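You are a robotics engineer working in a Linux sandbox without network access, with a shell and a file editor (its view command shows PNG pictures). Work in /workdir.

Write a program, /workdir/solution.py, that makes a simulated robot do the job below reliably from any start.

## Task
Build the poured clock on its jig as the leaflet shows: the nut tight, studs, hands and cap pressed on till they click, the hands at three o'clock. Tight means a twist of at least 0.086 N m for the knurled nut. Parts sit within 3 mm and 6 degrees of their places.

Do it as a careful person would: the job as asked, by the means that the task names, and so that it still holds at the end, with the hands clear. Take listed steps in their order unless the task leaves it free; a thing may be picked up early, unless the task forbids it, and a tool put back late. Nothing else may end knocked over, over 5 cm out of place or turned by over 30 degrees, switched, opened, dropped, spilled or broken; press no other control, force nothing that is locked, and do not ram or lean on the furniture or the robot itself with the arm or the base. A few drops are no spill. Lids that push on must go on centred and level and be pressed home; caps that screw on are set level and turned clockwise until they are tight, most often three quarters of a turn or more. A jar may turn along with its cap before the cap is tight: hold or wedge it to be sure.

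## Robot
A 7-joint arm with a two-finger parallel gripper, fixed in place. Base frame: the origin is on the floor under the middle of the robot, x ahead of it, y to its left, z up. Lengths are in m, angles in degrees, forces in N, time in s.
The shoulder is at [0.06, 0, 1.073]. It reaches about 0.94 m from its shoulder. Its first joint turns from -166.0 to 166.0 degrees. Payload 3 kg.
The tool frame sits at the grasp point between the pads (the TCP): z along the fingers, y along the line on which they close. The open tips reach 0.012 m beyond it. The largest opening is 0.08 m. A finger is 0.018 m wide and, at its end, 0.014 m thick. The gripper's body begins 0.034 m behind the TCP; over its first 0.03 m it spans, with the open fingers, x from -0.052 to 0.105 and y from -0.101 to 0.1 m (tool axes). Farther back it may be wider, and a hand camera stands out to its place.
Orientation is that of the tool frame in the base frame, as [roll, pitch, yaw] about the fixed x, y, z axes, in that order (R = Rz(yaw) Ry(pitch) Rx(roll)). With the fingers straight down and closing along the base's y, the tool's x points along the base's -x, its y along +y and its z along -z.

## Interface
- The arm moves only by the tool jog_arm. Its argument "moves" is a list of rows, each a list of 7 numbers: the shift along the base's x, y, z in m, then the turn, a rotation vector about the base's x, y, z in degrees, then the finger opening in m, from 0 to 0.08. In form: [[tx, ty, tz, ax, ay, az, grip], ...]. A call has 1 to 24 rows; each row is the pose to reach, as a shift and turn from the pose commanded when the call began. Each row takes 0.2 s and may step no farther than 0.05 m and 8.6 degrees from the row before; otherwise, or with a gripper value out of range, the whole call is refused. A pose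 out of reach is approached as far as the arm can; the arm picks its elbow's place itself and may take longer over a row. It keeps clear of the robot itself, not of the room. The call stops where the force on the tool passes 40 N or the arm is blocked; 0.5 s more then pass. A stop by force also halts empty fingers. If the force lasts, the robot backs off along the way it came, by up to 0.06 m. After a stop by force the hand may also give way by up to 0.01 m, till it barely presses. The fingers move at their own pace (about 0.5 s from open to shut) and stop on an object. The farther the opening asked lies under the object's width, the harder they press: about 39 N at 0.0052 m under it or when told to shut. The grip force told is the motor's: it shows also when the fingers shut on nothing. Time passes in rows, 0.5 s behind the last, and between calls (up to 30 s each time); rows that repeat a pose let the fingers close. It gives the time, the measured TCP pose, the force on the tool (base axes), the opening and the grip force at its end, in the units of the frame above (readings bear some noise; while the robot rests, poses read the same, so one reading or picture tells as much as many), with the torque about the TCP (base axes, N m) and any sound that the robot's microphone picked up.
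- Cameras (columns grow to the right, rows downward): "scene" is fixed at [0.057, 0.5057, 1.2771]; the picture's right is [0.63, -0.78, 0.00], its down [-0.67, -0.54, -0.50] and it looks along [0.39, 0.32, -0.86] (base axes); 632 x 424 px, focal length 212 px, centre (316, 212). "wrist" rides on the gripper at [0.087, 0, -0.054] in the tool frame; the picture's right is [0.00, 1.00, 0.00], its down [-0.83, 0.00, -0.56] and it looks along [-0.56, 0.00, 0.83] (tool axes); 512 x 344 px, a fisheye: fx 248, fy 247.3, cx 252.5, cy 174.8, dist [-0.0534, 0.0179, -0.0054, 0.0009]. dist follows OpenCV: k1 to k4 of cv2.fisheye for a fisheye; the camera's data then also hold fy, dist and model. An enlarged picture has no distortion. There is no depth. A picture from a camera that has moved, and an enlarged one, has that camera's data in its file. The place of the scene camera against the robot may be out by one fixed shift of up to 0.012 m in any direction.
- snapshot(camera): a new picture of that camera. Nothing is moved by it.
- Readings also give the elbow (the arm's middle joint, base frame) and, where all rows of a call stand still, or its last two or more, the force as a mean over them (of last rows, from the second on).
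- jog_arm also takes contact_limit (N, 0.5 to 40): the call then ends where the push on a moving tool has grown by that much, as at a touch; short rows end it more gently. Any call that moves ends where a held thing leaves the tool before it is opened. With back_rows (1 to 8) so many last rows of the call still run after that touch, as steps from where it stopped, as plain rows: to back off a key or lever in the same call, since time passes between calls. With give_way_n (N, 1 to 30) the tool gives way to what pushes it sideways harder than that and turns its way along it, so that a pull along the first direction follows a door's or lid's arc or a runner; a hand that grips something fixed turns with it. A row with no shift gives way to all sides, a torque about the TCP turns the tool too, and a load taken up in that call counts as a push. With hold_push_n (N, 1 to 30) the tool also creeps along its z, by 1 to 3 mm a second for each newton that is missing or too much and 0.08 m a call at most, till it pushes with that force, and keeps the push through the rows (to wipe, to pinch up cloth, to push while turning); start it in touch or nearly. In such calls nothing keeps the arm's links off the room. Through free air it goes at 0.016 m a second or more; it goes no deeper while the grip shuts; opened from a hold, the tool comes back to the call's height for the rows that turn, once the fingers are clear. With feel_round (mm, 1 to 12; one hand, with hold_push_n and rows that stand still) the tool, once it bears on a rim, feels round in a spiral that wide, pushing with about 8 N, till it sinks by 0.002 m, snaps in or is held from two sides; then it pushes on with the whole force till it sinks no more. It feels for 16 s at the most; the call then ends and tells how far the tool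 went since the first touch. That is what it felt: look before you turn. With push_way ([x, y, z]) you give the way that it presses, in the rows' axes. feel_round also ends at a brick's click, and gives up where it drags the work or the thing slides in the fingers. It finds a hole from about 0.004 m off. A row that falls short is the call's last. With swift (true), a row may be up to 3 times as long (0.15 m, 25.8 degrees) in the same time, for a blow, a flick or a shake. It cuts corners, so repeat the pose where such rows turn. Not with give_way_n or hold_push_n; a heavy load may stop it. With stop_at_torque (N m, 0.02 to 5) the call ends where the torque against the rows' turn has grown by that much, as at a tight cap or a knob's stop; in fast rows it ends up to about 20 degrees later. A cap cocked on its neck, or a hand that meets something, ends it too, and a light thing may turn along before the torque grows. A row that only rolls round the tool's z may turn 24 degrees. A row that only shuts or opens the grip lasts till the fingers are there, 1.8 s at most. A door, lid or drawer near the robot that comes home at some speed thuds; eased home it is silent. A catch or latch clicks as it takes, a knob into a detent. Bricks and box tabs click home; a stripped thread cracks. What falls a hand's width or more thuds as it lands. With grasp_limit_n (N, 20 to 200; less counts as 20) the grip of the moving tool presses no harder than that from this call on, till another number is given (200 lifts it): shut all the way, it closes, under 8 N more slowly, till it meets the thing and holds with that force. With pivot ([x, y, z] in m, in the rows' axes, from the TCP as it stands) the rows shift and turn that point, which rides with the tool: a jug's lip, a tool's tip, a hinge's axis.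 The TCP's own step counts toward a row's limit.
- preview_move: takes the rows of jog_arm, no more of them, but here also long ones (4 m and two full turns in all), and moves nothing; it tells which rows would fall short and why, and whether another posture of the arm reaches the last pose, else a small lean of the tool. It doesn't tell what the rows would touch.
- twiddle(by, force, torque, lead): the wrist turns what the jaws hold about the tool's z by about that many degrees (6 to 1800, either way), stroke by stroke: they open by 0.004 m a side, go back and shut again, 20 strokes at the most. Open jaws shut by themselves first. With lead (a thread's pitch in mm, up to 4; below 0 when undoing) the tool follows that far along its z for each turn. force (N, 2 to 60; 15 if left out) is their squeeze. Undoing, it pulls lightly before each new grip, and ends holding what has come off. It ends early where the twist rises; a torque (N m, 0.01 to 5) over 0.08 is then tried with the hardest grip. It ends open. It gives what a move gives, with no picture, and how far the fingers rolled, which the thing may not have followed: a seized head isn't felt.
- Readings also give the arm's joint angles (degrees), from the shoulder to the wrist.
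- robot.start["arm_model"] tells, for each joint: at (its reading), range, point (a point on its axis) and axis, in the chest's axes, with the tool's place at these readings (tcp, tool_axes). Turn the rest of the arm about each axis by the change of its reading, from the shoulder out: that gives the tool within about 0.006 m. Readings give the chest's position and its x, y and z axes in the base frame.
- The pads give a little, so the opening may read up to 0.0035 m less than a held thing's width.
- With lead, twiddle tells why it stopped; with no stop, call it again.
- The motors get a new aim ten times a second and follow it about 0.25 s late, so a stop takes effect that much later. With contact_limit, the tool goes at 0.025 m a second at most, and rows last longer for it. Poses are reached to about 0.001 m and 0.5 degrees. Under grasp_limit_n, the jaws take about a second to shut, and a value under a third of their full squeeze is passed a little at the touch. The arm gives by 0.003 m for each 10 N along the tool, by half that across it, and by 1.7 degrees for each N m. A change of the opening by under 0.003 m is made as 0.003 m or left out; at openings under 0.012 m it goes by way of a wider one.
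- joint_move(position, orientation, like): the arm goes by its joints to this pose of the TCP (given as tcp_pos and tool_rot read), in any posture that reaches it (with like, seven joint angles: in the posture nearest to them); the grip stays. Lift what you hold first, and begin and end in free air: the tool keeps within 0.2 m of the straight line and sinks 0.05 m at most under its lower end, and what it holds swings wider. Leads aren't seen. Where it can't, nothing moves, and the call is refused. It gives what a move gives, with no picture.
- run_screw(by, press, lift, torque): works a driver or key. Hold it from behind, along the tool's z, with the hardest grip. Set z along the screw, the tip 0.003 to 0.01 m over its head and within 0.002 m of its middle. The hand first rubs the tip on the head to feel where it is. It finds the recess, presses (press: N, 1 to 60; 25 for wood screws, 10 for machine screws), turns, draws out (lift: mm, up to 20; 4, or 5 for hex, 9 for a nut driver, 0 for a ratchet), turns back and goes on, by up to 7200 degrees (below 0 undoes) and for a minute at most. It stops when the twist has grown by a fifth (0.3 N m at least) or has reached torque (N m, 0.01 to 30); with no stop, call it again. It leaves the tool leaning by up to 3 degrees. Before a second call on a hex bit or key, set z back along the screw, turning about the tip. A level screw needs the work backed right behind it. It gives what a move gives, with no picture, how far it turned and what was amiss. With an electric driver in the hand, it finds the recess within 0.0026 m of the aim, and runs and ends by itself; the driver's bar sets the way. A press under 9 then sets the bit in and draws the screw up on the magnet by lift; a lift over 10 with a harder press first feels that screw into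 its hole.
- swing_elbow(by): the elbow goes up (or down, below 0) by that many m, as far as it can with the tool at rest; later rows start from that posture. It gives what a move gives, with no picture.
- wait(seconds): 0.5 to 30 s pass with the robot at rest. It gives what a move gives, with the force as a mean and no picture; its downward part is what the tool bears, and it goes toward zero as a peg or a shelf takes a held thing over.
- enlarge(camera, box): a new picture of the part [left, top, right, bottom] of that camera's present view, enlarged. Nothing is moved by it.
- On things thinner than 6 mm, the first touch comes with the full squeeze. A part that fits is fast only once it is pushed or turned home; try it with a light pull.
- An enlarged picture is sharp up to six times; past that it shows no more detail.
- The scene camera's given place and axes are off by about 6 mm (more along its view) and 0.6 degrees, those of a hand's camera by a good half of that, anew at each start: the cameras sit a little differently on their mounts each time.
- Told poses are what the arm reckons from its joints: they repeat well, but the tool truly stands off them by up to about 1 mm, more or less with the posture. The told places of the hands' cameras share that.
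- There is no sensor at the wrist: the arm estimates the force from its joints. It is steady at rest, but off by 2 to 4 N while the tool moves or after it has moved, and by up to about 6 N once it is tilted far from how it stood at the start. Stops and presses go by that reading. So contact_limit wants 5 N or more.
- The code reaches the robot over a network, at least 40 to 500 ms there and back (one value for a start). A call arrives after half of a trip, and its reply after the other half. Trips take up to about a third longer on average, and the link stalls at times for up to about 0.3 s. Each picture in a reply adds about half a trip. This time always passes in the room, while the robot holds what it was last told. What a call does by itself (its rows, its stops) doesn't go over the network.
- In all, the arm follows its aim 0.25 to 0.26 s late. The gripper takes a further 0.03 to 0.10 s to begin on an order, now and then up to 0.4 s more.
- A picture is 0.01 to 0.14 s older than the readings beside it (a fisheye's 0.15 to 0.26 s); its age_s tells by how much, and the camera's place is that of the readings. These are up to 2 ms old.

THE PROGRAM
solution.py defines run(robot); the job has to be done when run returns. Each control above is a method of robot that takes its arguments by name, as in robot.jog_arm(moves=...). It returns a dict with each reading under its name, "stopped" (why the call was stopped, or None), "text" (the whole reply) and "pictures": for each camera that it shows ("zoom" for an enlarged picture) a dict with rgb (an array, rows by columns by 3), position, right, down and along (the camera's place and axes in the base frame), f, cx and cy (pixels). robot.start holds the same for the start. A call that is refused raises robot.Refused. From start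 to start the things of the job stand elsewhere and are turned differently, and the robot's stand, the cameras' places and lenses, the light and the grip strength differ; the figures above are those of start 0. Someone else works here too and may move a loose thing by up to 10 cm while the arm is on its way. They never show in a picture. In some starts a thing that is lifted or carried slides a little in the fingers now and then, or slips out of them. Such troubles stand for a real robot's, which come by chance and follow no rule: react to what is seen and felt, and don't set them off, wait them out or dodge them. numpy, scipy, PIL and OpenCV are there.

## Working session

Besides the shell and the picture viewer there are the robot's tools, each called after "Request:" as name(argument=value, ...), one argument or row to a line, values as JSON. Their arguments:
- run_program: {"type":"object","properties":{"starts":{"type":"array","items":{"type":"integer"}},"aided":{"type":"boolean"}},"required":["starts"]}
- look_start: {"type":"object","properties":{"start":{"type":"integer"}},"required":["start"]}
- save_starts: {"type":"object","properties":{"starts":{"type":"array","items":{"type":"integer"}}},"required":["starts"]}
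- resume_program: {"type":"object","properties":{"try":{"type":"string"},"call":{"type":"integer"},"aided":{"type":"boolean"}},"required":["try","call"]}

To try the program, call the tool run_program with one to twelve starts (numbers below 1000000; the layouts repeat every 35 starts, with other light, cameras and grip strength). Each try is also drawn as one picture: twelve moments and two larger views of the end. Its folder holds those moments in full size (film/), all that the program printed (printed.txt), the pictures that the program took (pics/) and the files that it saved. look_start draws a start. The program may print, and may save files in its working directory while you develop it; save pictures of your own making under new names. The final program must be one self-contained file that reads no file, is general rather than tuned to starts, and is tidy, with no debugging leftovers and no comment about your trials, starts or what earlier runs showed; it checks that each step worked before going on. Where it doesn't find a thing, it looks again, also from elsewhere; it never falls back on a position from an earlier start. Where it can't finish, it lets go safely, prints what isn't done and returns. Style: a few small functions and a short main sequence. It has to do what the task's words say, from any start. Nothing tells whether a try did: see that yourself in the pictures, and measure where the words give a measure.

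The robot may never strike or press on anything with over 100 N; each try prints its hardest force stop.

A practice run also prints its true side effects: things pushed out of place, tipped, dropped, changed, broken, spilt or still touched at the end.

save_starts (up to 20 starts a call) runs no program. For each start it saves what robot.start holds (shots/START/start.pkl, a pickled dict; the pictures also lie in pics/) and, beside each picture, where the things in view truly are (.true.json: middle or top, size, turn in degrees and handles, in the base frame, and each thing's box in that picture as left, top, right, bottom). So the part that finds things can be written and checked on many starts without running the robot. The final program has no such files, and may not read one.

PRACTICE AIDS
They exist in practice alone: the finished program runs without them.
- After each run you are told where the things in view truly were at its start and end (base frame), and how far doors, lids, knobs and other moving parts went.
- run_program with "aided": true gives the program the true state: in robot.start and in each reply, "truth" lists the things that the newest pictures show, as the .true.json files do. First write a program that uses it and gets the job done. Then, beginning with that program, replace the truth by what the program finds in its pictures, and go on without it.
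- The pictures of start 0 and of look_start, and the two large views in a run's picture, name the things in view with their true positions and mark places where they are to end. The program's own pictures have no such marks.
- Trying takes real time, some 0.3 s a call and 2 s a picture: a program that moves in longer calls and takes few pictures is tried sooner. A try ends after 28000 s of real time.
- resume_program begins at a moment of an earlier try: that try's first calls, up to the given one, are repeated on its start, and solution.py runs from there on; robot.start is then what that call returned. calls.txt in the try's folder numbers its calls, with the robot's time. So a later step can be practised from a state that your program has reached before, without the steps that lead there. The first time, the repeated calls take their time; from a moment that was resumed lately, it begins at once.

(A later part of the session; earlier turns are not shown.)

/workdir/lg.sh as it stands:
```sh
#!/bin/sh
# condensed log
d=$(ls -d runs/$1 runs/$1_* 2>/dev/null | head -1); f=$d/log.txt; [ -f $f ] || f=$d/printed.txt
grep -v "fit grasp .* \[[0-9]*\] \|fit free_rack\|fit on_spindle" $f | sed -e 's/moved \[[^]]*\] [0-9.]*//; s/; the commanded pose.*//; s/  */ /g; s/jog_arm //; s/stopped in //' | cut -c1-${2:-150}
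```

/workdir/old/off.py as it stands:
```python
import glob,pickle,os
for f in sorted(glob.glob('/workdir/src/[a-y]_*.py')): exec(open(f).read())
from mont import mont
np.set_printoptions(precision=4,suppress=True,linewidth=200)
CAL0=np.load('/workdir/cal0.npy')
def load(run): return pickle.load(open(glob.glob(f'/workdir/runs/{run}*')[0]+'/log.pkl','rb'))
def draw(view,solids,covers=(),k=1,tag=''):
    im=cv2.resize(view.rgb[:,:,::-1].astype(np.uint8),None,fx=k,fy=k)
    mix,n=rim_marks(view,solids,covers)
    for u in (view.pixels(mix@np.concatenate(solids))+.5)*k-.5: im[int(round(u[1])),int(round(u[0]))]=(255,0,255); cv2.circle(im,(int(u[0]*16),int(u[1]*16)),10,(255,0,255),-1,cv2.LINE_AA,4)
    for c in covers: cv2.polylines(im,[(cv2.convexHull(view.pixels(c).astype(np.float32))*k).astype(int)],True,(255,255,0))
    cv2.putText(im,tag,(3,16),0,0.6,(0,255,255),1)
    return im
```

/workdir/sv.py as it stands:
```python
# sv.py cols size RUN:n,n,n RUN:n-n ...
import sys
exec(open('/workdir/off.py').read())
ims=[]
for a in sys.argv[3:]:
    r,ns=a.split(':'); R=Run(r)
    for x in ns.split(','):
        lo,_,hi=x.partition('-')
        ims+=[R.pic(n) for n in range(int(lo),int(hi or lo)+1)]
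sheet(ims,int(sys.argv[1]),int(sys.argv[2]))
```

Request:
run_program(
  starts=[20,21,22,23,24,25,26,27,28,29,30,31],
  aided=true,
)

```text
start 20: the program ran to its end; ended at 1415 s after 626 calls; force stops 0; side effects: none; picture: runs/038_start20/film.png
truly, at the start (base frame, m): clock movement middle [0.128, 0.547, 0.769], turned -75.0 degrees; heart clock face middle [0.06, 0.756, 0.776], turned -32.0 degrees; rubber washer middle [0.531, 0.34, 0.758], turned 133.0 degrees; brass washer middle [0.572, 0.296, 0.758], turned 133.0 degrees; gold hour stud middle [0.405, 0.475, 0.755], turned 135.0 degrees; gold hour stud middle [0.428, 0.451, 0.755], turned 135.0 degrees; gold hour stud middle [0.281, 0.372, 0.748], turned -171.0 degrees; gold hour stud middle [0.475, 0.405, 0.755], turned 135.0 degrees; white hour stud middle [0.451, 0.635, 0.748], turned 116.0 degrees; white hour stud middle [0.39, 0.523, 0.752], turned 168.0 degrees; white hour stud middle [0.475, 0.451, 0.755], turned 135.0 degrees; white hour stud middle [0.518, 0.529, 0.748], turned 74.0 degrees; white hour stud middle [0.496, 0.554, 0.748], turned 17.0 degrees; white hour stud middle [0.475, 0.498, 0.755], turned 135.0 degrees; white hour stud middle [0.57, 0.506, 0.748], turned -139.0 degrees; white hour stud middle [0.521, 0.451, 0.755], turned 135.0 degrees
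truly, at the end (base frame, m): heart clock face middle [0.304, 0.587, 0.781], turned -46.0 degrees; gold hour stud middle [0.35, 0.548, 0.786], turned 91.0 degrees; gold hour stud middle [0.265, 0.55, 0.786], turned 91.0 degrees; gold hour stud middle [0.351, 0.633, 0.786], turned -169.0 degrees; gold hour stud middle [0.266, 0.635, 0.786], turned -165.0 degrees; white hour stud middle [0.366, 0.575, 0.786], turned 57.0 degrees; white hour stud middle [0.291, 0.534, 0.786], turned 49.0 degrees; white hour stud middle [0.322, 0.533, 0.786], turned 136.0 degrees; white hour stud middle [0.25, 0.608, 0.786], turned 44.0 degrees; white hour stud middle [0.325, 0.649, 0.786], turned 106.0 degrees; white hour stud middle [0.366, 0.606, 0.786], turned 165.0 degrees; white hour stud middle [0.25, 0.577, 0.786], turned -93.0 degrees; white hour stud middle [0.294, 0.65, 0.786], turned 164.0 degrees; knurled nut middle [0.308, 0.591, 0.79], turned 141.0 degrees; hour hand middle [0.319, 0.579, 0.8], turned -46.0 degrees; minute hand middle [0.324, 0.608, 0.807], turned -46.0 degrees
[548] set_hand: it slipped out of the fingers

start 21: the program ran to its end; ended at 1973 s after 1075 calls; force stops 0; side effects: none; picture: runs/038_start21/film.png
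truly, at the start (base frame, m): clock movement middle [0.449, 0.477, 0.769], turned -113.0 degrees; heart clock face middle [0.649, 0.513, 0.776], turned -97.0 degrees; rubber washer middle [0.507, -0.09, 0.758], turned 92.0 degrees; brass washer middle [0.509, -0.15, 0.758], turned 92.0 degrees; gold hour stud middle [0.603, 0.091, 0.755], turned 90.0 degrees; gold hour stud middle [0.603, 0.058, 0.755], turned 90.0 degrees; gold hour stud middle [0.603, 0.025, 0.755], turned 90.0 degrees; gold hour stud middle [0.603, -0.008, 0.755], turned 90.0 degrees; knurled nut middle [0.557, -0.088, 0.761], turned 92.0 degrees; hour hand middle [0.607, -0.097, 0.76], turned -88.0 degrees; minute hand middle [0.658, -0.149, 0.76], turned -88.0 degrees; parts board middle [0.592, -0.116, 0.75], turned -88.0 degrees
truly, at the end (base frame, m): clock movement middle [0.645, 0.25, 0.787], turned -89.0 degrees; heart clock face middle [0.629, 0.25, 0.781], turned -90.0 degrees; gold hour stud middle [0.575, 0.25, 0.786], turned 91.0 degrees; gold hour stud middle [0.695, 0.25, 0.786], turned 46.0 degrees; gold hour stud middle [0.635, 0.31, 0.786], turned 120.0 degrees; gold hour stud middle [0.635, 0.19, 0.786], turned 135.0 degrees; white hour stud middle [0.665, 0.302, 0.786], turned -158.0 degrees; white hour stud middle [0.665, 0.198, 0.786], turned 46.0 degrees; white hour stud middle [0.605, 0.198, 0.786], turned 90.0 degrees; white hour stud middle [0.605, 0.302, 0.786], turned 45.0 degrees; white hour stud middle [0.583, 0.22, 0.786], turned -33.0 degrees; white hour stud middle [0.687, 0.22, 0.786], turned 40.0 degrees; white hour stud middle [0.583, 0.28, 0.786], turned 37.0 degrees; white hour stud middle [0.791, -0.037, 0.748], turned -68.0 degrees; knurled nut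 middle [0.635, 0.25, 0.79], turned 107.0 degrees; hour hand middle [0.607, -0.097, 0.76], turned -88.0 degrees
[657] set_stud: no white stud was found
[764] set_stud: no white stud was found
[863] set_stud: no white stud was found
[966] set_stud: no white stud was found
[1073] set_stud: no white stud was found
[1074] Stopped at the stud at 11: set_stud failed again and again. Not done: the stud at 11, finding the spindle, the

start 22: the program ran to its end; ended at 740 s after 486 calls; force stops 0; side effects: none; picture: runs/038_start22/film.png
truly, at the start (base frame, m): clock movement middle [0.424, 0.514, 0.769], turned 64.0 degrees; heart clock face middle [0.608, 0.492, 0.776], turned -83.0 degrees; rubber washer middle [0.558, -0.133, 0.758], turned 93.0 degrees; brass washer middle [0.562, -0.193, 0.758], turned 93.0 degrees; gold hour stud middle [0.572, 0.049, 0.755], turned 90.0 degrees; gold hour stud middle [0.43, 0.078, 0.748], turned -56.0 degrees; gold hour stud middle [0.484, 0.042, 0.748], turned -118.0 degrees; gold hour stud middle [0.572, -0.05, 0.755], turned 90.0 degrees; white hour stud middle [0.605, 0.05, 0.755], turned 90.0 degrees; white hour stud middle [0.605, 0.017, 0.755], turned 90.0 degrees; white hour stud middle [0.605, -0.016, 0.755], turned 90.0 degrees; white hour stud middle [0.605, -0.049, 0.755], turned 90.0 degrees; knurled nut middle [0.608, -0.13, 0.761], turned 93.0 degrees; hour hand middle [0.659, -0.138, 0.76], turned -87.0 degrees; minute hand middle [0.71, -0.189, 0.76], turned -87.0 degrees; centre cap middle [0.612, -0.19, 0.763], turned 93.0 degrees
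truly, at the end (base frame, m): clock movement middle [0.594, 0.2, 0.787], turned -90.0 degrees; heart clock face middle [0.608, 0.492, 0.776], turned -83.0 degrees; rubber washer middle [0.558, -0.133, 0.758], turned 93.0 degrees; brass washer middle [0.562, -0.193, 0.758], turned 93.0 degrees; gold hour stud middle [0.572, 0.049, 0.755], turned 90.0 degrees; gold hour stud middle [0.43, 0.078, 0.748], turned -56.0 degrees; gold hour stud middle [0.484, 0.042, 0.748], turned -118.0 degrees; gold hour stud middle [0.572, -0.05, 0.755], turned 90.0 degrees; white hour stud middle [0.605, 0.05, 0.755], turned 90.0 degrees; white hour stud middle [0.605, 0.017, 0.755], turned 90.0 degrees; white hour stud middle [0.672, 0.107, 0.748], turned -59.0 degrees; white hour stud middle [0.706, 0.074, 0.748], turned 141.0 degrees; white hour stud middle [0.789, 0.045, 0.748], turned -24.0 degrees; knurled nut middle [0.608, -0.13, 0.761], turned 93.0 degrees; hour hand middle [0.659, -0.138, 0.76], turned -87.0 degrees; minute hand middle [0.71, -0.189, 0.76], turned -87.0 degrees
[59] seat_movement: it is not down in the nest
[178] seat_movement: no movement was found
[311] seat_movement: it is not down in the nest
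[397] seat_movement: it is not down in the nest
[482] seat_movement: it is no longer where it was
[484] Stopped at the movement: seat_movement failed again and again. Not done: the movement, clearing the jig, the r

start 23: the program ran to its end; ended at 352 s after 219 calls; force stops 0; side effects: none; picture: runs/038_start23/film.png
truly, at the start (base frame, m): clock movement middle [0.096, 0.416, 0.769], turned -130.0 degrees; heart clock face middle [0.01, 0.69, 0.776], turned -15.0 degrees; rubber washer middle [0.332, 0.239, 0.758], turned 138.0 degrees; brass washer middle [0.377, 0.199, 0.758], turned 138.0 degrees; gold hour stud middle [0.215, 0.424, 0.748], turned 140.0 degrees; gold hour stud middle [0.322, 0.416, 0.755], turned 135.0 degrees; gold hour stud middle [0.212, 0.354, 0.748], turned -88.0 degrees; gold hour stud middle [0.238, 0.288, 0.748], turned -40.0 degrees; white hour stud middle [0.286, 0.501, 0.746], turned 141.0 degrees; white hour stud middle [0.345, 0.439, 0.755], turned 135.0 degrees; white hour stud middle [0.369, 0.416, 0.755], turned 135.0 degrees; white hour stud middle [0.392, 0.393, 0.755], turned 135.0 degrees; white hour stud middle [0.374, 0.577, 0.748], turned -36.0 degrees; white hour stud middle [0.348, 0.606, 0.748], turned 18.0 degrees; white hour stud middle [0.379, 0.51, 0.748], turned -44.0 degrees; white hour stud middle [0.536, 0.535, 0.748], turned 80.0 degrees
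truly, at the end (base frame, m): clock movement middle [0.209, 0.562, 0.787], turned -45.0 degrees; heart clock face middle [0.01, 0.69, 0.776], turned -15.0 degrees; rubber washer middle [0.201, 0.555, 0.775], turned -163.0 degrees; brass washer middle [0.377, 0.199, 0.758], turned 138.0 degrees; gold hour stud middle [0.345, 0.393, 0.755], turned 50.0 degrees; gold hour stud middle [0.321, 0.417, 0.755], turned 135.0 degrees; gold hour stud middle [0.212, 0.354, 0.748], turned -88.0 degrees; gold hour stud middle [0.238, 0.288, 0.748], turned -40.0 degrees; white hour stud middle [0.345, 0.44, 0.755], turned 135.0 degrees; white hour stud middle [0.369, 0.416, 0.755], turned 135.0 degrees; white hour stud middle [0.392, 0.393, 0.755], turned 135.0 degrees; white hour stud middle [0.374, 0.577, 0.748], turned -36.0 degrees; white hour stud middle [0.298, 0.44, 0.755], turned 18.0 degrees; white hour stud middle [0.379, 0.51, 0.748], turned -44.0 degrees; white hour stud middle [0.536, 0.535, 0.748], turned 80.0 degrees; knurled nut middle [0.366, 0.276, 0.761], turned 138.0 degrees
[146] clear_studs: the arm did not get where it was sent
[184] lay_face: the arm did not get where it was sent
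[192] lay_face: the arm did not get where it was sent
[200] lay_face: the arm did not get where it was sent
[208] lay_face: the arm did not get where it was sent
[216] lay_face: the arm did not get where it was sent
[217] Stopped at the face: lay_face failed again and again. Not done: the face, seating the face, the brass washer,

start 24: the program ran to its end; ended at 1880 s after 1078 calls; force stops 0; side effects: none; picture: runs/038_start24/film.png
truly, at the start (base frame, m): clock movement middle [0.213, 0.435, 0.769], turned 163.0 degrees; heart clock face middle [0.149, 0.703, 0.776], turned -26.0 degrees; rubber washer middle [0.425, 0.251, 0.758], turned 135.0 degrees; brass washer middle [0.468, 0.208, 0.758], turned 135.0 degrees; gold hour stud middle [0.368, 0.432, 0.755], turned 142.0 degrees; gold hour stud middle [0.394, 0.412, 0.755], turned 142.0 degrees; gold hour stud middle [0.42, 0.392, 0.755], turned 142.0 degrees; gold hour stud middle [0.446, 0.372, 0.755], turned 142.0 degrees; white hour stud middle [0.597, 0.539, 0.748], turned 57.0 degrees; knurled nut middle [0.461, 0.286, 0.761], turned 135.0 degrees; hour hand middle [0.505, 0.313, 0.76], turned -45.0 degrees; minute hand middle [0.577, 0.309, 0.76], turned -45.0 degrees; centre cap middle [0.503, 0.243, 0.763], turned 135.0 degrees
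truly, at the end (base frame, m): clock movement middle [0.315, 0.597, 0.787], turned -44.0 degrees; heart clock face middle [0.304, 0.585, 0.781], turned -46.0 degrees; gold hour stud middle [0.351, 0.632, 0.786], turned 101.0 degrees; gold hour stud middle [0.35, 0.547, 0.786], turned -170.0 degrees; gold hour stud middle [0.265, 0.548, 0.786], turned 101.0 degrees; gold hour stud middle [0.266, 0.633, 0.786], turned 173.0 degrees; white hour stud middle [0.292, 0.532, 0.786], turned -11.0 degrees; white hour stud middle [0.323, 0.532, 0.786], turned 84.0 degrees; white hour stud middle [0.25, 0.606, 0.786], turned -84.0 degrees; white hour stud middle [0.293, 0.648, 0.786], turned -128.0 degrees; white hour stud middle [0.366, 0.605, 0.786], turned 129.0 degrees; white hour stud middle [0.366, 0.574, 0.786], turned 147.0 degrees; white hour stud middle [0.597, 0.539, 0.748], turned 57.0 degrees; white hour stud middle [0.25, 0.575, 0.786], turned -144.0 degrees; knurled nut middle [0.308, 0.59, 0.79], turned 155.0 degrees; hour hand middle [0.505, 0.313, 0.76], turned -45.0 degrees
[337] set_stud: it is no longer where it was
[457] set_stud: it slipped out of the fingers
[668] set_stud: no white stud was found
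[767] set_stud: no white stud was found
[866] set_stud: no white stud was found
[977] set_stud: no white stud was found
[1076] set_stud: no white stud was found
[1077] Stopped at the stud at 11: set_stud failed again and again. Not done: the stud at 11, finding the spindle, the

start 25: the program ran to its end; ended at 1700 s after 740 calls; force stops 0; side effects: none; picture: runs/038_start25/film.png
truly, at the start (base frame, m): clock movement middle [0.446, 0.567, 0.769], turned 107.0 degrees; heart clock face middle [0.621, 0.599, 0.776], turned -83.0 degrees; rubber washer middle [0.465, -0.02, 0.758], turned 90.0 degrees; brass washer middle [0.465, -0.08, 0.758], turned 90.0 degrees; gold hour stud middle [0.58, 0.181, 0.747], turned -180.0 degrees; gold hour stud middle [0.545, 0.104, 0.755], turned 98.0 degrees; gold hour stud middle [0.55, 0.071, 0.755], turned 98.0 degrees; gold hour stud middle [0.554, 0.038, 0.755], turned 98.0 degrees; white hour stud middle [0.703, 0.28, 0.748], turned -167.0 degrees; white hour stud middle [0.694, 0.189, 0.748], turned 48.0 degrees; white hour stud middle [0.582, 0.075, 0.755], turned 98.0 degrees; white hour stud middle [0.667, 0.15, 0.748], turned 88.0 degrees; white hour stud middle [0.712, 0.22, 0.748], turned 177.0 degrees; white hour stud middle [0.615, 0.08, 0.755], turned 98.0 degrees; knurled nut middle [0.515, -0.02, 0.761], turned 90.0 degrees; hour hand middle [0.565, -0.032, 0.76], turned -90.0 degrees
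truly, at the end (base frame, m): heart clock face middle [0.58, 0.301, 0.781], turned -91.0 degrees; gold hour stud middle [0.587, 0.361, 0.786], turned 47.0 degrees; gold hour stud middle [0.646, 0.3, 0.786], turned 52.0 degrees; gold hour stud middle [0.585, 0.241, 0.786], turned 53.0 degrees; gold hour stud middle [0.526, 0.302, 0.786], turned 112.0 degrees; white hour stud middle [0.534, 0.331, 0.786], turned -171.0 degrees; white hour stud middle [0.637, 0.27, 0.786], turned 30.0 degrees; white hour stud middle [0.534, 0.271, 0.786], turned -141.0 degrees; white hour stud middle [0.557, 0.353, 0.786], turned 100.0 degrees; white hour stud middle [0.555, 0.249, 0.786], turned -172.0 degrees; white hour stud middle [0.617, 0.352, 0.786], turned 116.0 degrees; white hour stud middle [0.615, 0.248, 0.786], turned 106.0 degrees; white hour stud middle [0.638, 0.33, 0.786], turned -120.0 degrees; knurled nut middle [0.586, 0.3, 0.79], turned 112.0 degrees; hour hand middle [0.585, 0.284, 0.8], turned -91.0 degrees; minute hand middle [0.609, 0.3, 0.807], turned -92.0 degrees
[167] clear_studs: the fingers met something

start 26: the program ran to its end; ended at 1717 s after 1023 calls; force stops 0; side effects: none; picture: runs/038_start26/film.png
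truly, at the start (base frame, m): clock movement middle [0.264, 0.423, 0.769], turned 134.0 degrees; heart clock face middle [0.14, 0.736, 0.776], turned -30.0 degrees; rubber washer middle [0.463, 0.292, 0.758], turned 134.0 degrees; brass washer middle [0.505, 0.249, 0.758], turned 134.0 degrees; gold hour stud middle [0.405, 0.547, 0.748], turned -161.0 degrees; gold hour stud middle [0.419, 0.444, 0.755], turned 132.0 degrees; gold hour stud middle [0.441, 0.419, 0.755], turned 132.0 degrees; gold hour stud middle [0.464, 0.395, 0.755], turned 132.0 degrees; white hour stud middle [0.421, 0.49, 0.755], turned 132.0 degrees; white hour stud middle [0.535, 0.569, 0.748], turned -46.0 degrees; white hour stud middle [0.63, 0.521, 0.748], turned 27.0 degrees; white hour stud middle [0.488, 0.417, 0.755], turned 132.0 degrees; white hour stud middle [0.497, 0.606, 0.748], turned -164.0 degrees; white hour stud middle [0.468, 0.488, 0.755], turned 132.0 degrees; white hour stud middle [0.477, 0.547, 0.748], turned -159.0 degrees; white hour stud middle [0.512, 0.439, 0.755], turned 132.0 degrees
truly, at the end (base frame, m): heart clock face middle [0.304, 0.585, 0.781], turned -46.0 degrees; gold hour stud middle [0.352, 0.631, 0.786], turned 85.0 degrees; gold hour stud middle [0.267, 0.633, 0.786], turned 163.0 degrees; white hour stud middle [0.251, 0.606, 0.786], turned -17.0 degrees; white hour stud middle [0.63, 0.521, 0.748], turned 27.0 degrees; white hour stud middle [0.294, 0.648, 0.786], turned -149.0 degrees; white hour stud middle [0.25, 0.575, 0.786], turned -129.0 degrees; hour hand middle [0.543, 0.353, 0.76], turned -46.0 degrees; minute hand middle [0.615, 0.349, 0.76], turned -46.0 degrees; centre cap middle [0.541, 0.284, 0.763], turned 134.0 degrees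; face rest middle [0.142, 0.738, 0.756], turned -25.0 degrees
[528] set_stud: no white stud was found
[639] set_stud: no white stud was found
[766] set_stud: no white stud was found
[897] set_stud: no white stud was found
[1020] set_stud: no white stud was found
[1021] Stopped at the stud at 11: set_stud failed again and again. Not done: the stud at 11, finding the spindle, the

start 27: the program ran to its end; ended at 354 s after 224 calls; force stops 0; side effects: none; picture: runs/038_start27/film.png
truly, at the start (base frame, m): clock movement middle [0.415, 0.448, 0.769], turned -171.0 degrees; heart clock face middle [0.636, 0.618, 0.776], turned -94.0 degrees; rubber washer middle [0.497, 0.015, 0.758], turned 90.0 degrees; brass washer middle [0.497, -0.045, 0.758], turned 90.0 degrees; gold hour stud middle [0.553, 0.241, 0.747], turned -179.0 degrees; gold hour stud middle [0.601, 0.257, 0.748], turned 59.0 degrees; gold hour stud middle [0.577, 0.123, 0.755], turned 90.0 degrees; gold hour stud middle [0.577, 0.09, 0.755], turned 90.0 degrees; white hour stud middle [0.61, 0.156, 0.755], turned 90.0 degrees; knurled nut middle [0.547, 0.015, 0.761], turned 90.0 degrees; hour hand middle [0.597, 0.004, 0.76], turned -90.0 degrees; minute hand middle [0.646, -0.05, 0.76], turned -90.0 degrees; centre cap middle [0.547, -0.045, 0.763], turned 90.0 degrees; parts board middle [0.581, -0.015, 0.75], turned -90.0 degrees
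truly, at the end (base frame, m): clock movement middle [0.595, 0.35, 0.787], turned -90.0 degrees; heart clock face middle [0.636, 0.618, 0.776], turned -94.0 degrees; rubber washer middle [0.497, 0.015, 0.758], turned 90.0 degrees; brass washer middle [0.497, -0.045, 0.758], turned 90.0 degrees; gold hour stud middle [0.553, 0.241, 0.747], turned -179.0 degrees; gold hour stud middle [0.601, 0.257, 0.748], turned 59.0 degrees; gold hour stud middle [0.577, 0.123, 0.755], turned 90.0 degrees; gold hour stud middle [0.577, 0.09, 0.755], turned 90.0 degrees; white hour stud middle [0.405, 0.349, 0.746], turned -90.0 degrees; white hour stud middle [0.61, 0.156, 0.755], turned 90.0 degrees; white hour stud middle [0.61, 0.123, 0.755], turned 90.0 degrees; white hour stud middle [0.61, 0.09, 0.755], turned 90.0 degrees; white hour stud middle [0.736, 0.162, 0.748], turned -104.0 degrees; white hour stud middle [0.734, 0.279, 0.748], turned 77.0 degrees; white hour stud middle [0.643, 0.124, 0.755], turned 90.0 degrees; white hour stud middle [0.703, 0.188, 0.748], turned -172.0 degrees
[147] clear_studs: the fingers met something
[165] clear_studs: the fingers met something
[184] clear_studs: the fingers met something
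[202] clear_studs: the fingers met something
[220] clear_studs: the fingers met something
[222] Stopped at clearing the jig: clear_studs failed again and again. Not done: clearing the jig, the rubber washer

start 28: the program ran to its end; ended at 1409 s after 682 calls; force stops 0; side effects: none; picture: runs/038_start28/film.png
truly, at the start (base frame, m): clock movement middle [0.327, 0.398, 0.769], turned -68.0 degrees; heart clock face middle [0.134, 0.789, 0.776], turned -83.0 degrees; rubber washer middle [0.437, 0.329, 0.758], turned 130.0 degrees; brass washer middle [0.475, 0.283, 0.758], turned 130.0 degrees; gold hour stud middle [0.374, 0.595, 0.755], turned 40.0 degrees; gold hour stud middle [0.417, 0.512, 0.755], turned 129.0 degrees; gold hour stud middle [0.438, 0.486, 0.755], turned 129.0 degrees; gold hour stud middle [0.458, 0.461, 0.755], turned 129.0 degrees; white hour stud middle [0.474, 0.638, 0.748], turned 143.0 degrees; white hour stud middle [0.442, 0.533, 0.755], turned 129.0 degrees; white hour stud middle [0.563, 0.567, 0.748], turned -44.0 degrees; white hour stud middle [0.493, 0.597, 0.748], turned 54.0 degrees; white hour stud middle [0.433, 0.656, 0.748], turned 103.0 degrees; white hour stud middle [0.489, 0.528, 0.755], turned 129.0 degrees; white hour stud middle [0.472, 0.682, 0.748], turned 93.0 degrees; knurled nut middle [0.475, 0.361, 0.761], turned 130.0 degrees
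truly, at the end (base frame, m): heart clock face middle [0.303, 0.657, 0.781], turned -45.0 degrees; gold hour stud middle [0.265, 0.704, 0.786], turned -46.0 degrees; gold hour stud middle [0.265, 0.619, 0.786], turned 83.0 degrees; gold hour stud middle [0.35, 0.703, 0.786], turned 98.0 degrees; gold hour stud middle [0.349, 0.618, 0.786], turned 126.0 degrees; white hour stud middle [0.292, 0.719, 0.786], turned 158.0 degrees; white hour stud middle [0.365, 0.676, 0.786], turned 158.0 degrees; white hour stud middle [0.291, 0.603, 0.786], turned -62.0 degrees; white hour stud middle [0.249, 0.677, 0.786], turned 22.0 degrees; white hour stud middle [0.249, 0.646, 0.786], turned 64.0 degrees; white hour stud middle [0.322, 0.603, 0.786], turned -6.0 degrees; white hour stud middle [0.365, 0.645, 0.786], turned 128.0 degrees; white hour stud middle [0.323, 0.719, 0.786], turned 168.0 degrees; knurled nut middle [0.307, 0.661, 0.79], turned 149.0 degrees; hour hand middle [0.319, 0.649, 0.8], turned -45.0 degrees; minute hand middle [0.324, 0.677, 0.807], turned -46.0 degrees
[247] tighten_nut: it does not get tight
[449] set_stud: it slipped out of the fingers

start 29: the program ran to its end; ended at 1477 s after 721 calls; force stops 0; side effects: none; picture: runs/038_start29/film.png
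truly, at the start (base frame, m): clock movement middle [0.095, 0.459, 0.769], turned -174.0 degrees; heart clock face middle [-0.056, 0.812, 0.776], turned -41.0 degrees; rubber washer middle [0.293, 0.334, 0.758], turned 129.0 degrees; brass washer middle [0.331, 0.287, 0.758], turned 129.0 degrees; gold hour stud middle [0.248, 0.541, 0.755], turned 138.0 degrees; gold hour stud middle [0.273, 0.519, 0.755], turned 138.0 degrees; gold hour stud middle [0.297, 0.497, 0.755], turned 138.0 degrees; gold hour stud middle [0.322, 0.475, 0.755], turned 138.0 degrees; white hour stud middle [0.237, 0.746, 0.748], turned 143.0 degrees; white hour stud middle [0.427, 0.541, 0.748], turned -108.0 degrees; white hour stud middle [0.361, 0.683, 0.748], turned 51.0 degrees; white hour stud middle [0.3, 0.713, 0.748], turned 14.0 degrees; white hour stud middle [0.4, 0.653, 0.748], turned -27.0 degrees; knurled nut middle [0.332, 0.365, 0.761], turned 129.0 degrees; hour hand middle [0.378, 0.388, 0.76], turned -51.0 degrees; minute hand middle [0.449, 0.378, 0.76], turned -51.0 degrees
truly, at the end (base frame, m): heart clock face middle [0.162, 0.658, 0.781], turned -46.0 degrees; gold hour stud middle [0.125, 0.705, 0.786], turned 153.0 degrees; gold hour stud middle [0.123, 0.62, 0.786], turned 128.0 degrees; gold hour stud middle [0.208, 0.619, 0.786], turned 111.0 degrees; gold hour stud middle [0.209, 0.704, 0.786], turned 113.0 degrees; white hour stud middle [0.225, 0.677, 0.786], turned 128.0 degrees; white hour stud middle [0.108, 0.647, 0.786], turned 154.0 degrees; white hour stud middle [0.224, 0.645, 0.786], turned 69.0 degrees; white hour stud middle [0.152, 0.72, 0.786], turned -89.0 degrees; white hour stud middle [0.181, 0.604, 0.786], turned 52.0 degrees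; white hour stud middle [0.15, 0.604, 0.786], turned 136.0 degrees; white hour stud middle [0.183, 0.72, 0.786], turned 51.0 degrees; white hour stud middle [0.109, 0.678, 0.786], turned 14.0 degrees; knurled nut middle [0.166, 0.662, 0.79], turned 169.0 degrees; hour hand middle [0.178, 0.65, 0.8], turned -45.0 degrees; minute hand middle [0.183, 0.678, 0.807], turned -45.0 degrees
[482] set_stud: it is no longer where it was

start 30: the program ran to its end; ended at 1398 s after 739 calls; force stops 0; side effects: none; picture: runs/038_start30/film.png
truly, at the start (base frame, m): clock movement middle [-0.004, 0.583, 0.769], turned 87.0 degrees; heart clock face middle [0.054, 0.763, 0.776], turned -42.0 degrees; rubber washer middle [0.305, 0.254, 0.758], turned 136.0 degrees; brass washer middle [0.348, 0.213, 0.758], turned 136.0 degrees; gold hour stud middle [0.241, 0.441, 0.755], turned 155.0 degrees; gold hour stud middle [0.271, 0.427, 0.755], turned 155.0 degrees; gold hour stud middle [0.3, 0.413, 0.755], turned 155.0 degrees; gold hour stud middle [0.33, 0.399, 0.755], turned 155.0 degrees; white hour stud middle [0.435, 0.595, 0.748], turned -89.0 degrees; white hour stud middle [0.384, 0.543, 0.748], turned 32.0 degrees; white hour stud middle [0.315, 0.443, 0.755], turned 155.0 degrees; white hour stud middle [0.344, 0.429, 0.755], turned 155.0 degrees; white hour stud middle [0.336, 0.575, 0.748], turned 88.0 degrees; white hour stud middle [0.364, 0.594, 0.748], turned -44.0 degrees; white hour stud middle [0.424, 0.46, 0.748], turned 167.0 degrees; white hour stud middle [0.397, 0.581, 0.748], turned -170.0 degrees
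truly, at the end (base frame, m): heart clock face middle [0.197, 0.622, 0.781], turned -46.0 degrees; gold hour stud middle [0.159, 0.584, 0.786], turned 159.0 degrees; gold hour stud middle [0.244, 0.668, 0.786], turned 114.0 degrees; gold hour stud middle [0.16, 0.669, 0.786], turned 158.0 degrees; gold hour stud middle [0.243, 0.583, 0.786], turned -157.0 degrees; white hour stud middle [0.144, 0.642, 0.786], turned -45.0 degrees; white hour stud middle [0.185, 0.568, 0.786], turned 152.0 degrees; white hour stud middle [0.216, 0.568, 0.786], turned 158.0 degrees; white hour stud middle [0.218, 0.684, 0.786], turned 105.0 degrees; white hour stud middle [0.259, 0.61, 0.786], turned 102.0 degrees; white hour stud middle [0.187, 0.684, 0.786], turned 145.0 degrees; white hour stud middle [0.26, 0.641, 0.786], turned -162.0 degrees; white hour stud middle [0.143, 0.611, 0.786], turned -156.0 degrees; knurled nut middle [0.201, 0.626, 0.79], turned 163.0 degrees; hour hand middle [0.212, 0.614, 0.8], turned -46.0 degrees; minute hand middle [0.218, 0.642, 0.807], turned -46.0 degrees
[361] set_stud: it slipped out of the fingers
[494] set_stud: it is no longer where it was

start 31: the program ran to its end; ended at 1626 s after 721 calls; force stops 0; side effects: none; picture: runs/038_start31/film.png
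truly, at the start (base frame, m): clock movement middle [0.142, 0.517, 0.769], turned -176.0 degrees; heart clock face middle [0.0, 0.781, 0.776], turned -73.0 degrees; rubber washer middle [0.387, 0.249, 0.758], turned 137.0 degrees; brass washer middle [0.431, 0.208, 0.758], turned 137.0 degrees; gold hour stud middle [0.299, 0.458, 0.755], turned 125.0 degrees; gold hour stud middle [0.318, 0.431, 0.755], turned 125.0 degrees; gold hour stud middle [0.336, 0.404, 0.755], turned 125.0 degrees; gold hour stud middle [0.355, 0.377, 0.755], turned 125.0 degrees; white hour stud middle [0.408, 0.681, 0.748], turned 50.0 degrees; white hour stud middle [0.414, 0.509, 0.748], turned -126.0 degrees; white hour stud middle [0.364, 0.423, 0.755], turned 125.0 degrees; white hour stud middle [0.426, 0.616, 0.748], turned -171.0 degrees; white hour stud middle [0.457, 0.57, 0.748], turned -63.0 degrees; white hour stud middle [0.391, 0.441, 0.755], turned 125.0 degrees; white hour stud middle [0.547, 0.568, 0.748], turned 11.0 degrees; knurled nut middle [0.421, 0.286, 0.761], turned 137.0 degrees
truly, at the end (base frame, m): heart clock face middle [0.268, 0.622, 0.781], turned -47.0 degrees; brass washer middle [0.272, 0.626, 0.786], turned 158.0 degrees; gold hour stud middle [0.229, 0.585, 0.786], turned 106.0 degrees; gold hour stud middle [0.316, 0.668, 0.786], turned 95.0 degrees; gold hour stud middle [0.232, 0.67, 0.786], turned 120.0 degrees; gold hour stud middle [0.314, 0.583, 0.786], turned 95.0 degrees; white hour stud middle [0.287, 0.568, 0.786], turned 49.0 degrees; white hour stud middle [0.256, 0.569, 0.786], turned 9.0 degrees; white hour stud middle [0.214, 0.613, 0.786], turned -97.0 degrees; white hour stud middle [0.215, 0.644, 0.786], turned 119.0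 degrees; white hour stud middle [0.331, 0.641, 0.786], turned 172.0 degrees; white hour stud middle [0.259, 0.685, 0.786], turned -63.0 degrees; white hour stud middle [0.33, 0.61, 0.786], turned 123.0 degrees; white hour stud middle [0.29, 0.684, 0.786], turned 119.0 degrees; knurled nut middle [0.272, 0.627, 0.79], turned 141.0 degrees; hour hand middle [0.284, 0.615, 0.8], turned -47.0 degrees
[83] clear_studs: it is no longer where it was
[403] set_stud: it slipped out of the fingers
[419] set_stud: it slipped out of the fingers
[692] set_cap: it slipped out of the fingers
```

```bash
cd /workdir; ./lg.sh 038_start22 190 | awk -F'[][ ]' '$2>=30 && $2<=75' | uniq; echo; ./lg.sh 038_start23 190 | awk -F'[][ ]' '$2>=135 && $2<=193' | uniq; echo;  ./lg.sh 038_start27 190 | awk -F'[][ ]' '$2>=60 && $2<=166' | uniq
```

```text
[31 44] fit ring_pose face [10] [0.6173 0.4926 0.7851] yaw -82.8 tilt 0.5 q 1.00 | true [-9.3 -0.6 -9.1] yaw -83.0 tilt 0 z [0.772, 0.78]
[31 44] fit ring_pose face [11] [0.6164 0.4946 0.7851] yaw -82.9 tilt 0.5 q 1.00 | true [-8.4 -2.6 -9.1] yaw -83.0 tilt 0 z [0.772, 0.78]
[31 44] fit ring_pose face [12] [0.6146 0.4955 0.7854] yaw -82.8 tilt 0.6 q 1.00 | true [-6.6 -3.5 -9.4] yaw -83.0 tilt 0 z [0.772, 0.78]
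[31 44] fit ring_pose face [13] [0.6152 0.4955 0.7844] yaw -82.8 tilt 0.6 q 1.00 | true [-7.2 -3.5 -8.4] yaw -83.0 tilt 0 z [0.772, 0.78]
[31 44] fit ring_pose face [14] [0.6117 0.4948 0.7849] yaw -82.8 tilt 0.5 q 1.00 | true [-3.7 -2.8 -8.9] yaw -83.0 tilt 0 z [0.772, 0.78]
[31 44] fit ring_pose face [15] [0.611 0.4906 0.785 ] yaw -82.8 tilt 0.5 q 1.00 | true [-3. 1.4 -9. ] yaw -83.0 tilt 0 z [0.772, 0.78]
[31 44] mount [-3.918 -2.0546 3.6986] 0.6501915292829855
[35 54] fit measure_jig nest [16, 17] [0.5873 0.2019 0.763 ] yaw -89.6 tilt 0.0 q 0.35 
[35 54] == seat_movement real 67 cpu 5
[41 64] fit examine movement 0 [19, 20] [0.4339 0.5097 0.7573] yaw 64.5 tilt 0.0 q 0.99 | true [-9.9 4.3 11.7] yaw 64.0 tilt 0 z [0.74, 0.798]
[41 64] grip at [-0.309 -0.151 0.757] yaw 154 lean 0 shift 0 tips 3.0 w 0.008 clear [76. 73. 61. 34. 92.] over -153
[43 72] fit grasp movement [19, 20, 21] [0.4331 0.51 0.758 ] yaw 64.5 tilt 0.5 q 0.95 | true [-9.1 4. 11. ] yaw 64.0 tilt 0 z [0.74, 0.798]
[49 86] fit take_aim movement [22] [0.5877 0.2021 0.7958] yaw -89.4 tilt 0.3 q 0.80 | true [ 9.3 -0.1 11.2] yaw -89.0 tilt 0 z [0.778, 0.836]
[49 86] held [-0.7887 -0.0979 15.4991] w 0.0067 25.9 aim-pose [-0.0403 -0.275 -0.435 ] [27, 28, -6, 124, 6, 29, 17]
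[51 91] # [0.587, 0.2018, 0.7962] F [0.1, 0.4, 1.2] w 0.0067 row 6: touch
[52 108] # [0.5875, 0.1998, 0.7923] F [1.4, 1.3, 8.0] w 0.0067 {'the tool went since the first touch': [0.0006, -0.0021, -0.0036]}
[53 110] # [0.5874, 0.1994, 0.7923] F [0.3, 1.8, 1.9] w 0.0067 row 2: touch
[53 110] lowered: tool-goal [-0.1 -0.4 1.3997] F [0.3, 1.8, 1.9]
[59 116] fit spindle_in_nest spindle [23, 24] [0.5872 0.2009 0.7751] yaw -89.6 tilt 0.0 q 0.26 
[59 116] !! seat_movement: it is not down in the nest
[60 119] == seat_movement real 145 cpu 7
[64 122] fit spindle_in_nest spindle [25, 26] [0.5871 0.2009 0.7747] yaw -89.6 tilt 0.0 q 0.25 

[139 208] fit examine white stud 0 [51, 52] [0.0781 0.4323 0.7452] yaw 0.0 tilt 0.0 q 0.58 | true [2.9 1.7 0.8] yaw 120.0 tilt 90 z [0.739, 0.753]
[139 208] fit examine white stud 90 [51, 52] [0.0773 0.4317 0.7455] yaw 29.9 tilt 0.0 q 0.89 | true [3.7 2.3 0.5] yaw 120.0 tilt 90 z [0.739, 0.753]
[139 208] fit examine white stud 57 [51, 52] [0.0778 0.4321 0.7459] yaw 29.7 tilt 0.0 q 0.64 | true [3.2 1.9 0.1] yaw 120.0 tilt 90 z [0.739, 0.753]
[139 208] grip at [ 0. -0.175 0.746] yaw 165 lean 47 shift -2 tips 0.6 w 0.012 clear [ 40. 51. 75. 82. 101.] over -370
[142 218] fit grasp white stud(90) [51, 52, 53] [0.0776 0.4321 0.7453] yaw 30.0 tilt 0.3 q 0.81 | true [3.4 1.9 0.7] yaw 120.0 tilt 90 z [0.739, 0.753]
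[143 222] # [0.0703, 0.4287, 0.7548] F [-1.0, 1.7, 1.4] w 0.0196 row 15: touch
[146 230] # [0.301, 0.3819, 0.8029] F [-0.4, 1.1, -0.8] w 0.0106 {'out of reach, approached as far as the arm can': 'row 20 (row 20: joint 3, 7 at its end (1 is at the shoulder); short by 0.
[146 230] !! clear_studs: the arm did not get where it was sent
[150 240] == clear_studs real 303 cpu 18
[155 249] == put_washer rubber washer real 313 cpu 19
[161 256] fit examine rubber washer 0 [57, 58] [0.3323 0.239 0.7579] yaw 0.1 tilt 0.0 q 1.00 | true [-0.3 0. 0.1] yaw 138.0 tilt 0 z [0.757, 0.76]
[161 256] grip at [ 0.317 -0.13 0.758] yaw -30 lean 0 shift 0 tips -3.0 w 0.028 clear [184. 170. 114. 191. 126.] over -413
[163 260] fit grasp rubber washer [57, 58, 59] [0.3322 0.2389 0.7579] yaw 0.2 tilt 0.2 q 1.00 | true [-0.2 0.1 0.1] yaw 138.0 tilt 0 z [0.757, 0.76]
[169 273] fit take_aim rubber washer [60] [0.2014 0.5548 0.833 ] yaw 59.9 tilt 0.8 q 0.91 | true [-0.4 0.2 1. ] yaw -163.0 tilt 1 z [0.832, 0.835]
[169 273] held [-0.5086 -0.2123 9.0685] w 0.0267 10.4 aim-pose [ 0.3816 0.1921 -0.1328] [-68, -30, 144, 121, 29, 37, -19]
[171 278] lowered: tool-goal [-0.1857 -0.1365 0.1368] F [-0.9, -0.3, 0.4]
[176 284] # [0.2011, 0.5554, 0.7894] F [-0.7, 0.8, 2.4] w 0.0115 row 8: touch
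[176 284] touch 0.2
[176 284] == lay_face real 355 cpu 21
[181 290] fit find_face face [62] [0.0109 0.6958 0.7787] yaw -15.2 tilt 0.0 q 0.94 | true [-0.9 -5.8 -2.7] yaw -15.0 tilt 0 z [0.772, 0.78]
[183 292] fit ring_pose face [63] [0.0111 0.6956 0.7805] yaw -15.3 tilt 0.1 q 1.00 | true [-1.1 -5.6 -4.5] yaw -15.0 tilt 0 z [0.772, 0.78]
[184 296] # [-0.0067, 0.6117, 0.9013] F [0.4, 3.0, 0.7] w 0.0497 {'out of reach, approached as far as the arm can': "row 13 (row 13: the arm would meet the robot's body; short by 0.005 m and
[184 296] !! lay_face: the arm did not get where it was sent
[185 297] == lay_face real 371 cpu 22
[189 302] fit find_face face [65] [0.0111 0.6959 0.7786] yaw -15.3 tilt 0.0 q 0.94 | true [-1.1 -5.9 -2.6] yaw -15.0 tilt 0 z [0.772, 0.78]
[191 304] fit ring_pose face [66] [0.0109 0.696 0.7805] yaw -15.3 tilt 0.2 q 1.00 | true [-0.9 -6. -4.5] yaw -15.0 tilt 0 z [0.772, 0.78]
[192 308] # [-0.0074, 0.61, 0.9012] F [-1.7, 1.5, 0.2] w 0.0497 {'out of reach, approached as far as the arm can': "row 13 (row 13: the arm would meet the robot's body; short by 0.003 m and 
[192 308] !! lay_face: the arm did not get where it was sent
[193 310] == lay_face real 387 cpu 23

[75 99] fit examine movement 0 [36, 37] [0.3812 0.5342 0.7573] yaw 10.9 tilt 0.0 q 0.88 | true [ 1.8 -10.2 11.7] yaw -169.0 tilt 0 z [0.74, 0.798]
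[75 99] grip at [-0.184 -0.203 0.757] yaw 41 lean 0 shift 0 tips 3.0 w 0.008 clear [ 7. 20. 47. 54. 103.] over -162
[77 103] fit grasp movement [36, 37, 38] [0.3811 0.5343 0.7577] yaw -169.1 tilt 0.2 q 0.91 | true [ 1.9 -10.3 11.3] yaw -169.0 tilt 0 z [0.74, 0.798]
[82 114] fit take_aim movement [39] [0.5839 0.3506 0.7962] yaw -89.8 tilt 0.5 q 0.70 | true [10.1 -0.6 10.8] yaw -90.0 tilt 0 z [0.778, 0.836]
[82 114] held [ 0.2964 0.1341 14.593 ] w 0.007 26.7 aim-pose [ 0.1585 -0.1635 -0.229 ] [-8, 49, 46, 106, -47, 47, -58]
[84 118] lowered: tool-goal [ 0.3623 -0.0231 0.3072] F [0.9, 3.0, 0.7]
[90 127] fit spindle_in_nest spindle [40, 41] [0.5843 0.3502 0.7745] yaw -90.0 tilt 0.0 q 0.90 
[95 138] # [0.5848, 0.3506, 0.7861] F [0.7, 1.7, -1.1] w 0.0161 row 4: touch
[95 138] touch 0.1
[95 138] == clear_studs real 173 cpu 10
[102 146] fit examine white stud 0 [43, 44] [0.6507 0.2189 0.7461] yaw -0.1 tilt 0.0 q 1.00 | true [0.3 0.1 1.9] yaw 12.0 tilt 180 z [0.74, 0.756]
[102 146] == stand_up real 186 cpu 11
[104 150] grip at [0.132 0.066 0.745] yaw 75 lean 0 shift 5 tips -1.5 w 0.012 clear [ 5. 10. 15. 31. 43.] over -149
[106 154] fit grasp white stud(180) [43, 44, 46] [0.6509 0.2189 0.7449] yaw -0.0 tilt 0.5 q 0.86 | true [0.1 0.1 3.1] yaw 12.0 tilt 180 z [0.74, 0.756]
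[111 166] fit take_aim white stud(180) [47] [0.409 0.3506 0.7603] yaw -15.0 tilt 0.5 q 0.68 | true [1. 0.4 3.7] yaw 2.0 tilt 176 z [0.755, 0.773]
[111 166] held [ 5.1552 0.1086 10.0915] w 0.0109 25.1 aim-pose [ 0.1794 0.0078 -0.0407] [6, 33, 33, 132, -45, 25, 17]
[113 170] # [0.4123, 0.3544, 0.7553] F [-1.1, 0.3, 1.1] w 0.0109 row 4: touch
[113 170] lowered: tool-goal [ 0.2774 -0.4526 0.7114] F [-1.1, 0.3, 1.1]
[119 177] fit examine white stud 0 [48, 49] [0.4076 0.3513 0.7465] yaw 0.1 tilt 0.0 q 1.00 | true [ 0.4 -0.3 1.5] yaw 1.0 tilt 180 z [0.74, 0.756]
[119 177] grip at [-0.001 -0.177 0.746] yaw 165 lean 47 shift -4 tips 2.1 w 0.012 clear [ 39. 51. 75. 82. 140.] over -312
[122 186] fit grasp white stud(180) [48, 49, 50] [0.408 0.3514 0.7449] yaw -14.9 tilt 0.4 q 0.96 | true [-0. -0.4 3.1] yaw 1.0 tilt 180 z [0.74, 0.756]
[128 206] fit take_aim white stud(180) [51] [0.4104 0.351 0.766 ] yaw -179.3 tilt 72.4 q 0.96 | true [-3.4 0. 1. ] yaw -135.0 tilt 107 z [0.757, 0.776]
[128 206] held [-3.8275 0.1535 10.2722] w 0.0109 26.9 aim-pose [-0.4143 -0.2696 0.4477] [-27, 66, 69, 138, -114, 69, 118]
[130 210] # [0.4026, 0.3505, 0.7552] F [-0.6, 0.0, -1.9] w 0.0109 row 7: touch
[130 210] lowered: tool-goal [0.2615 0.1802 1.9417] F [-0.6, 0.0, -1.9]
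[138 221] fit examine gold stud 0 [53, 54] [0.5997 0.2571 0.7514] yaw 5.7 tilt 21.4 q 0.71 | true [ 1.3 -0.1 -3.4] yaw 59.0 tilt 24 z [0.736, 0.76]
[138 221] fit examine gold stud 50 [53, 54] [0.5995 0.2579 0.7517] yaw -80.1 tilt 0.0 q 0.60 | true [ 1.5 -0.9 -3.7] yaw 59.0 tilt 24 z [0.736, 0.76]
[144 228] grip at [0.093 0.015 0.751] yaw -10 lean 5 shift 5 tips -0.0 w 0.015 clear [-7. -3. 4. 17. 46.] over -196
[146 231] fit grasp gold stud [53, 54, 58] [0.5997 0.2573 0.7515] yaw 5.8 tilt 21.4 q 0.77 | true [ 1.3 -0.3 -3.5] yaw 59.0 tilt 24 z [0.736, 0.76]
[147 233] # [0.6012, 0.2576, 0.7896] F [0.0, 1.1, 0.4] w 0.0227 row 6: touch
[147 233] !! clear_studs: the fingers met something
[149 236] == clear_studs real 294 cpu 16
[155 243] fit examine gold stud 0 [60, 61] [0.5998 0.2572 0.7512] yaw -0.3 tilt 22.5 q 0.73 | true [ 1.2 -0.2 -3.2] yaw 59.0 tilt 24 z [0.736, 0.76]
[155 243] fit examine gold stud 50 [60, 61] [0.5995 0.258 0.7517] yaw -79.7 tilt 0.0 q 0.62 | true [ 1.5 -1. -3.7] yaw 59.0 tilt 24 z [0.736, 0.76]
[161 250] grip at [0.093 0.015 0.751] yaw 180 lean 38 shift 0 tips -0.0 w 0.015 clear [-7. -1. 3. 2. 18.] over -256
[164 258] fit grasp gold stud [60, 61, 65] [0.6001 0.2572 0.7508] yaw -0.3 tilt 22.6 q 0.86 | true [ 0.9 -0.2 -2.8] yaw 59.0 tilt 24 z [0.736, 0.76]
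[165 261] # [0.5812, 0.2586, 0.7744] F [0.6, 0.7, 1.9] w 0.0227 row 8: touch
[165 261] !! clear_studs: the fingers met something
```

```bash
cd /workdir; python3 sv.py 4 450 038_start22:16,17,23,24 038_start27:53,54,58,65; grep '^\[184\|^\[146' runs/038_start23/log.txt | cut -c1-520
```

```text
[146 230]    # jog_arm [0.301, 0.3819, 0.8029] F [-0.4, 1.1, -0.8] w 0.0106  {'out of reach, approached as far as the arm can': 'row 20 (row 20: joint 3, 7 at its end (1 is at the shoulder); short by 0.014 m and 8.0 degrees)'}
[146 230] !! clear_studs: the arm did not get where it was sent
[184 296]    # jog_arm [-0.0067, 0.6117, 0.9013] F [0.4, 3.0, 0.7] w 0.0497  {'out of reach, approached as far as the arm can': "row 13 (row 13: the arm would meet the robot's body; short by 0.005 m and 4.0 degrees)"}
[184 296] !! lay_face: the arm did not get where it was sent
```

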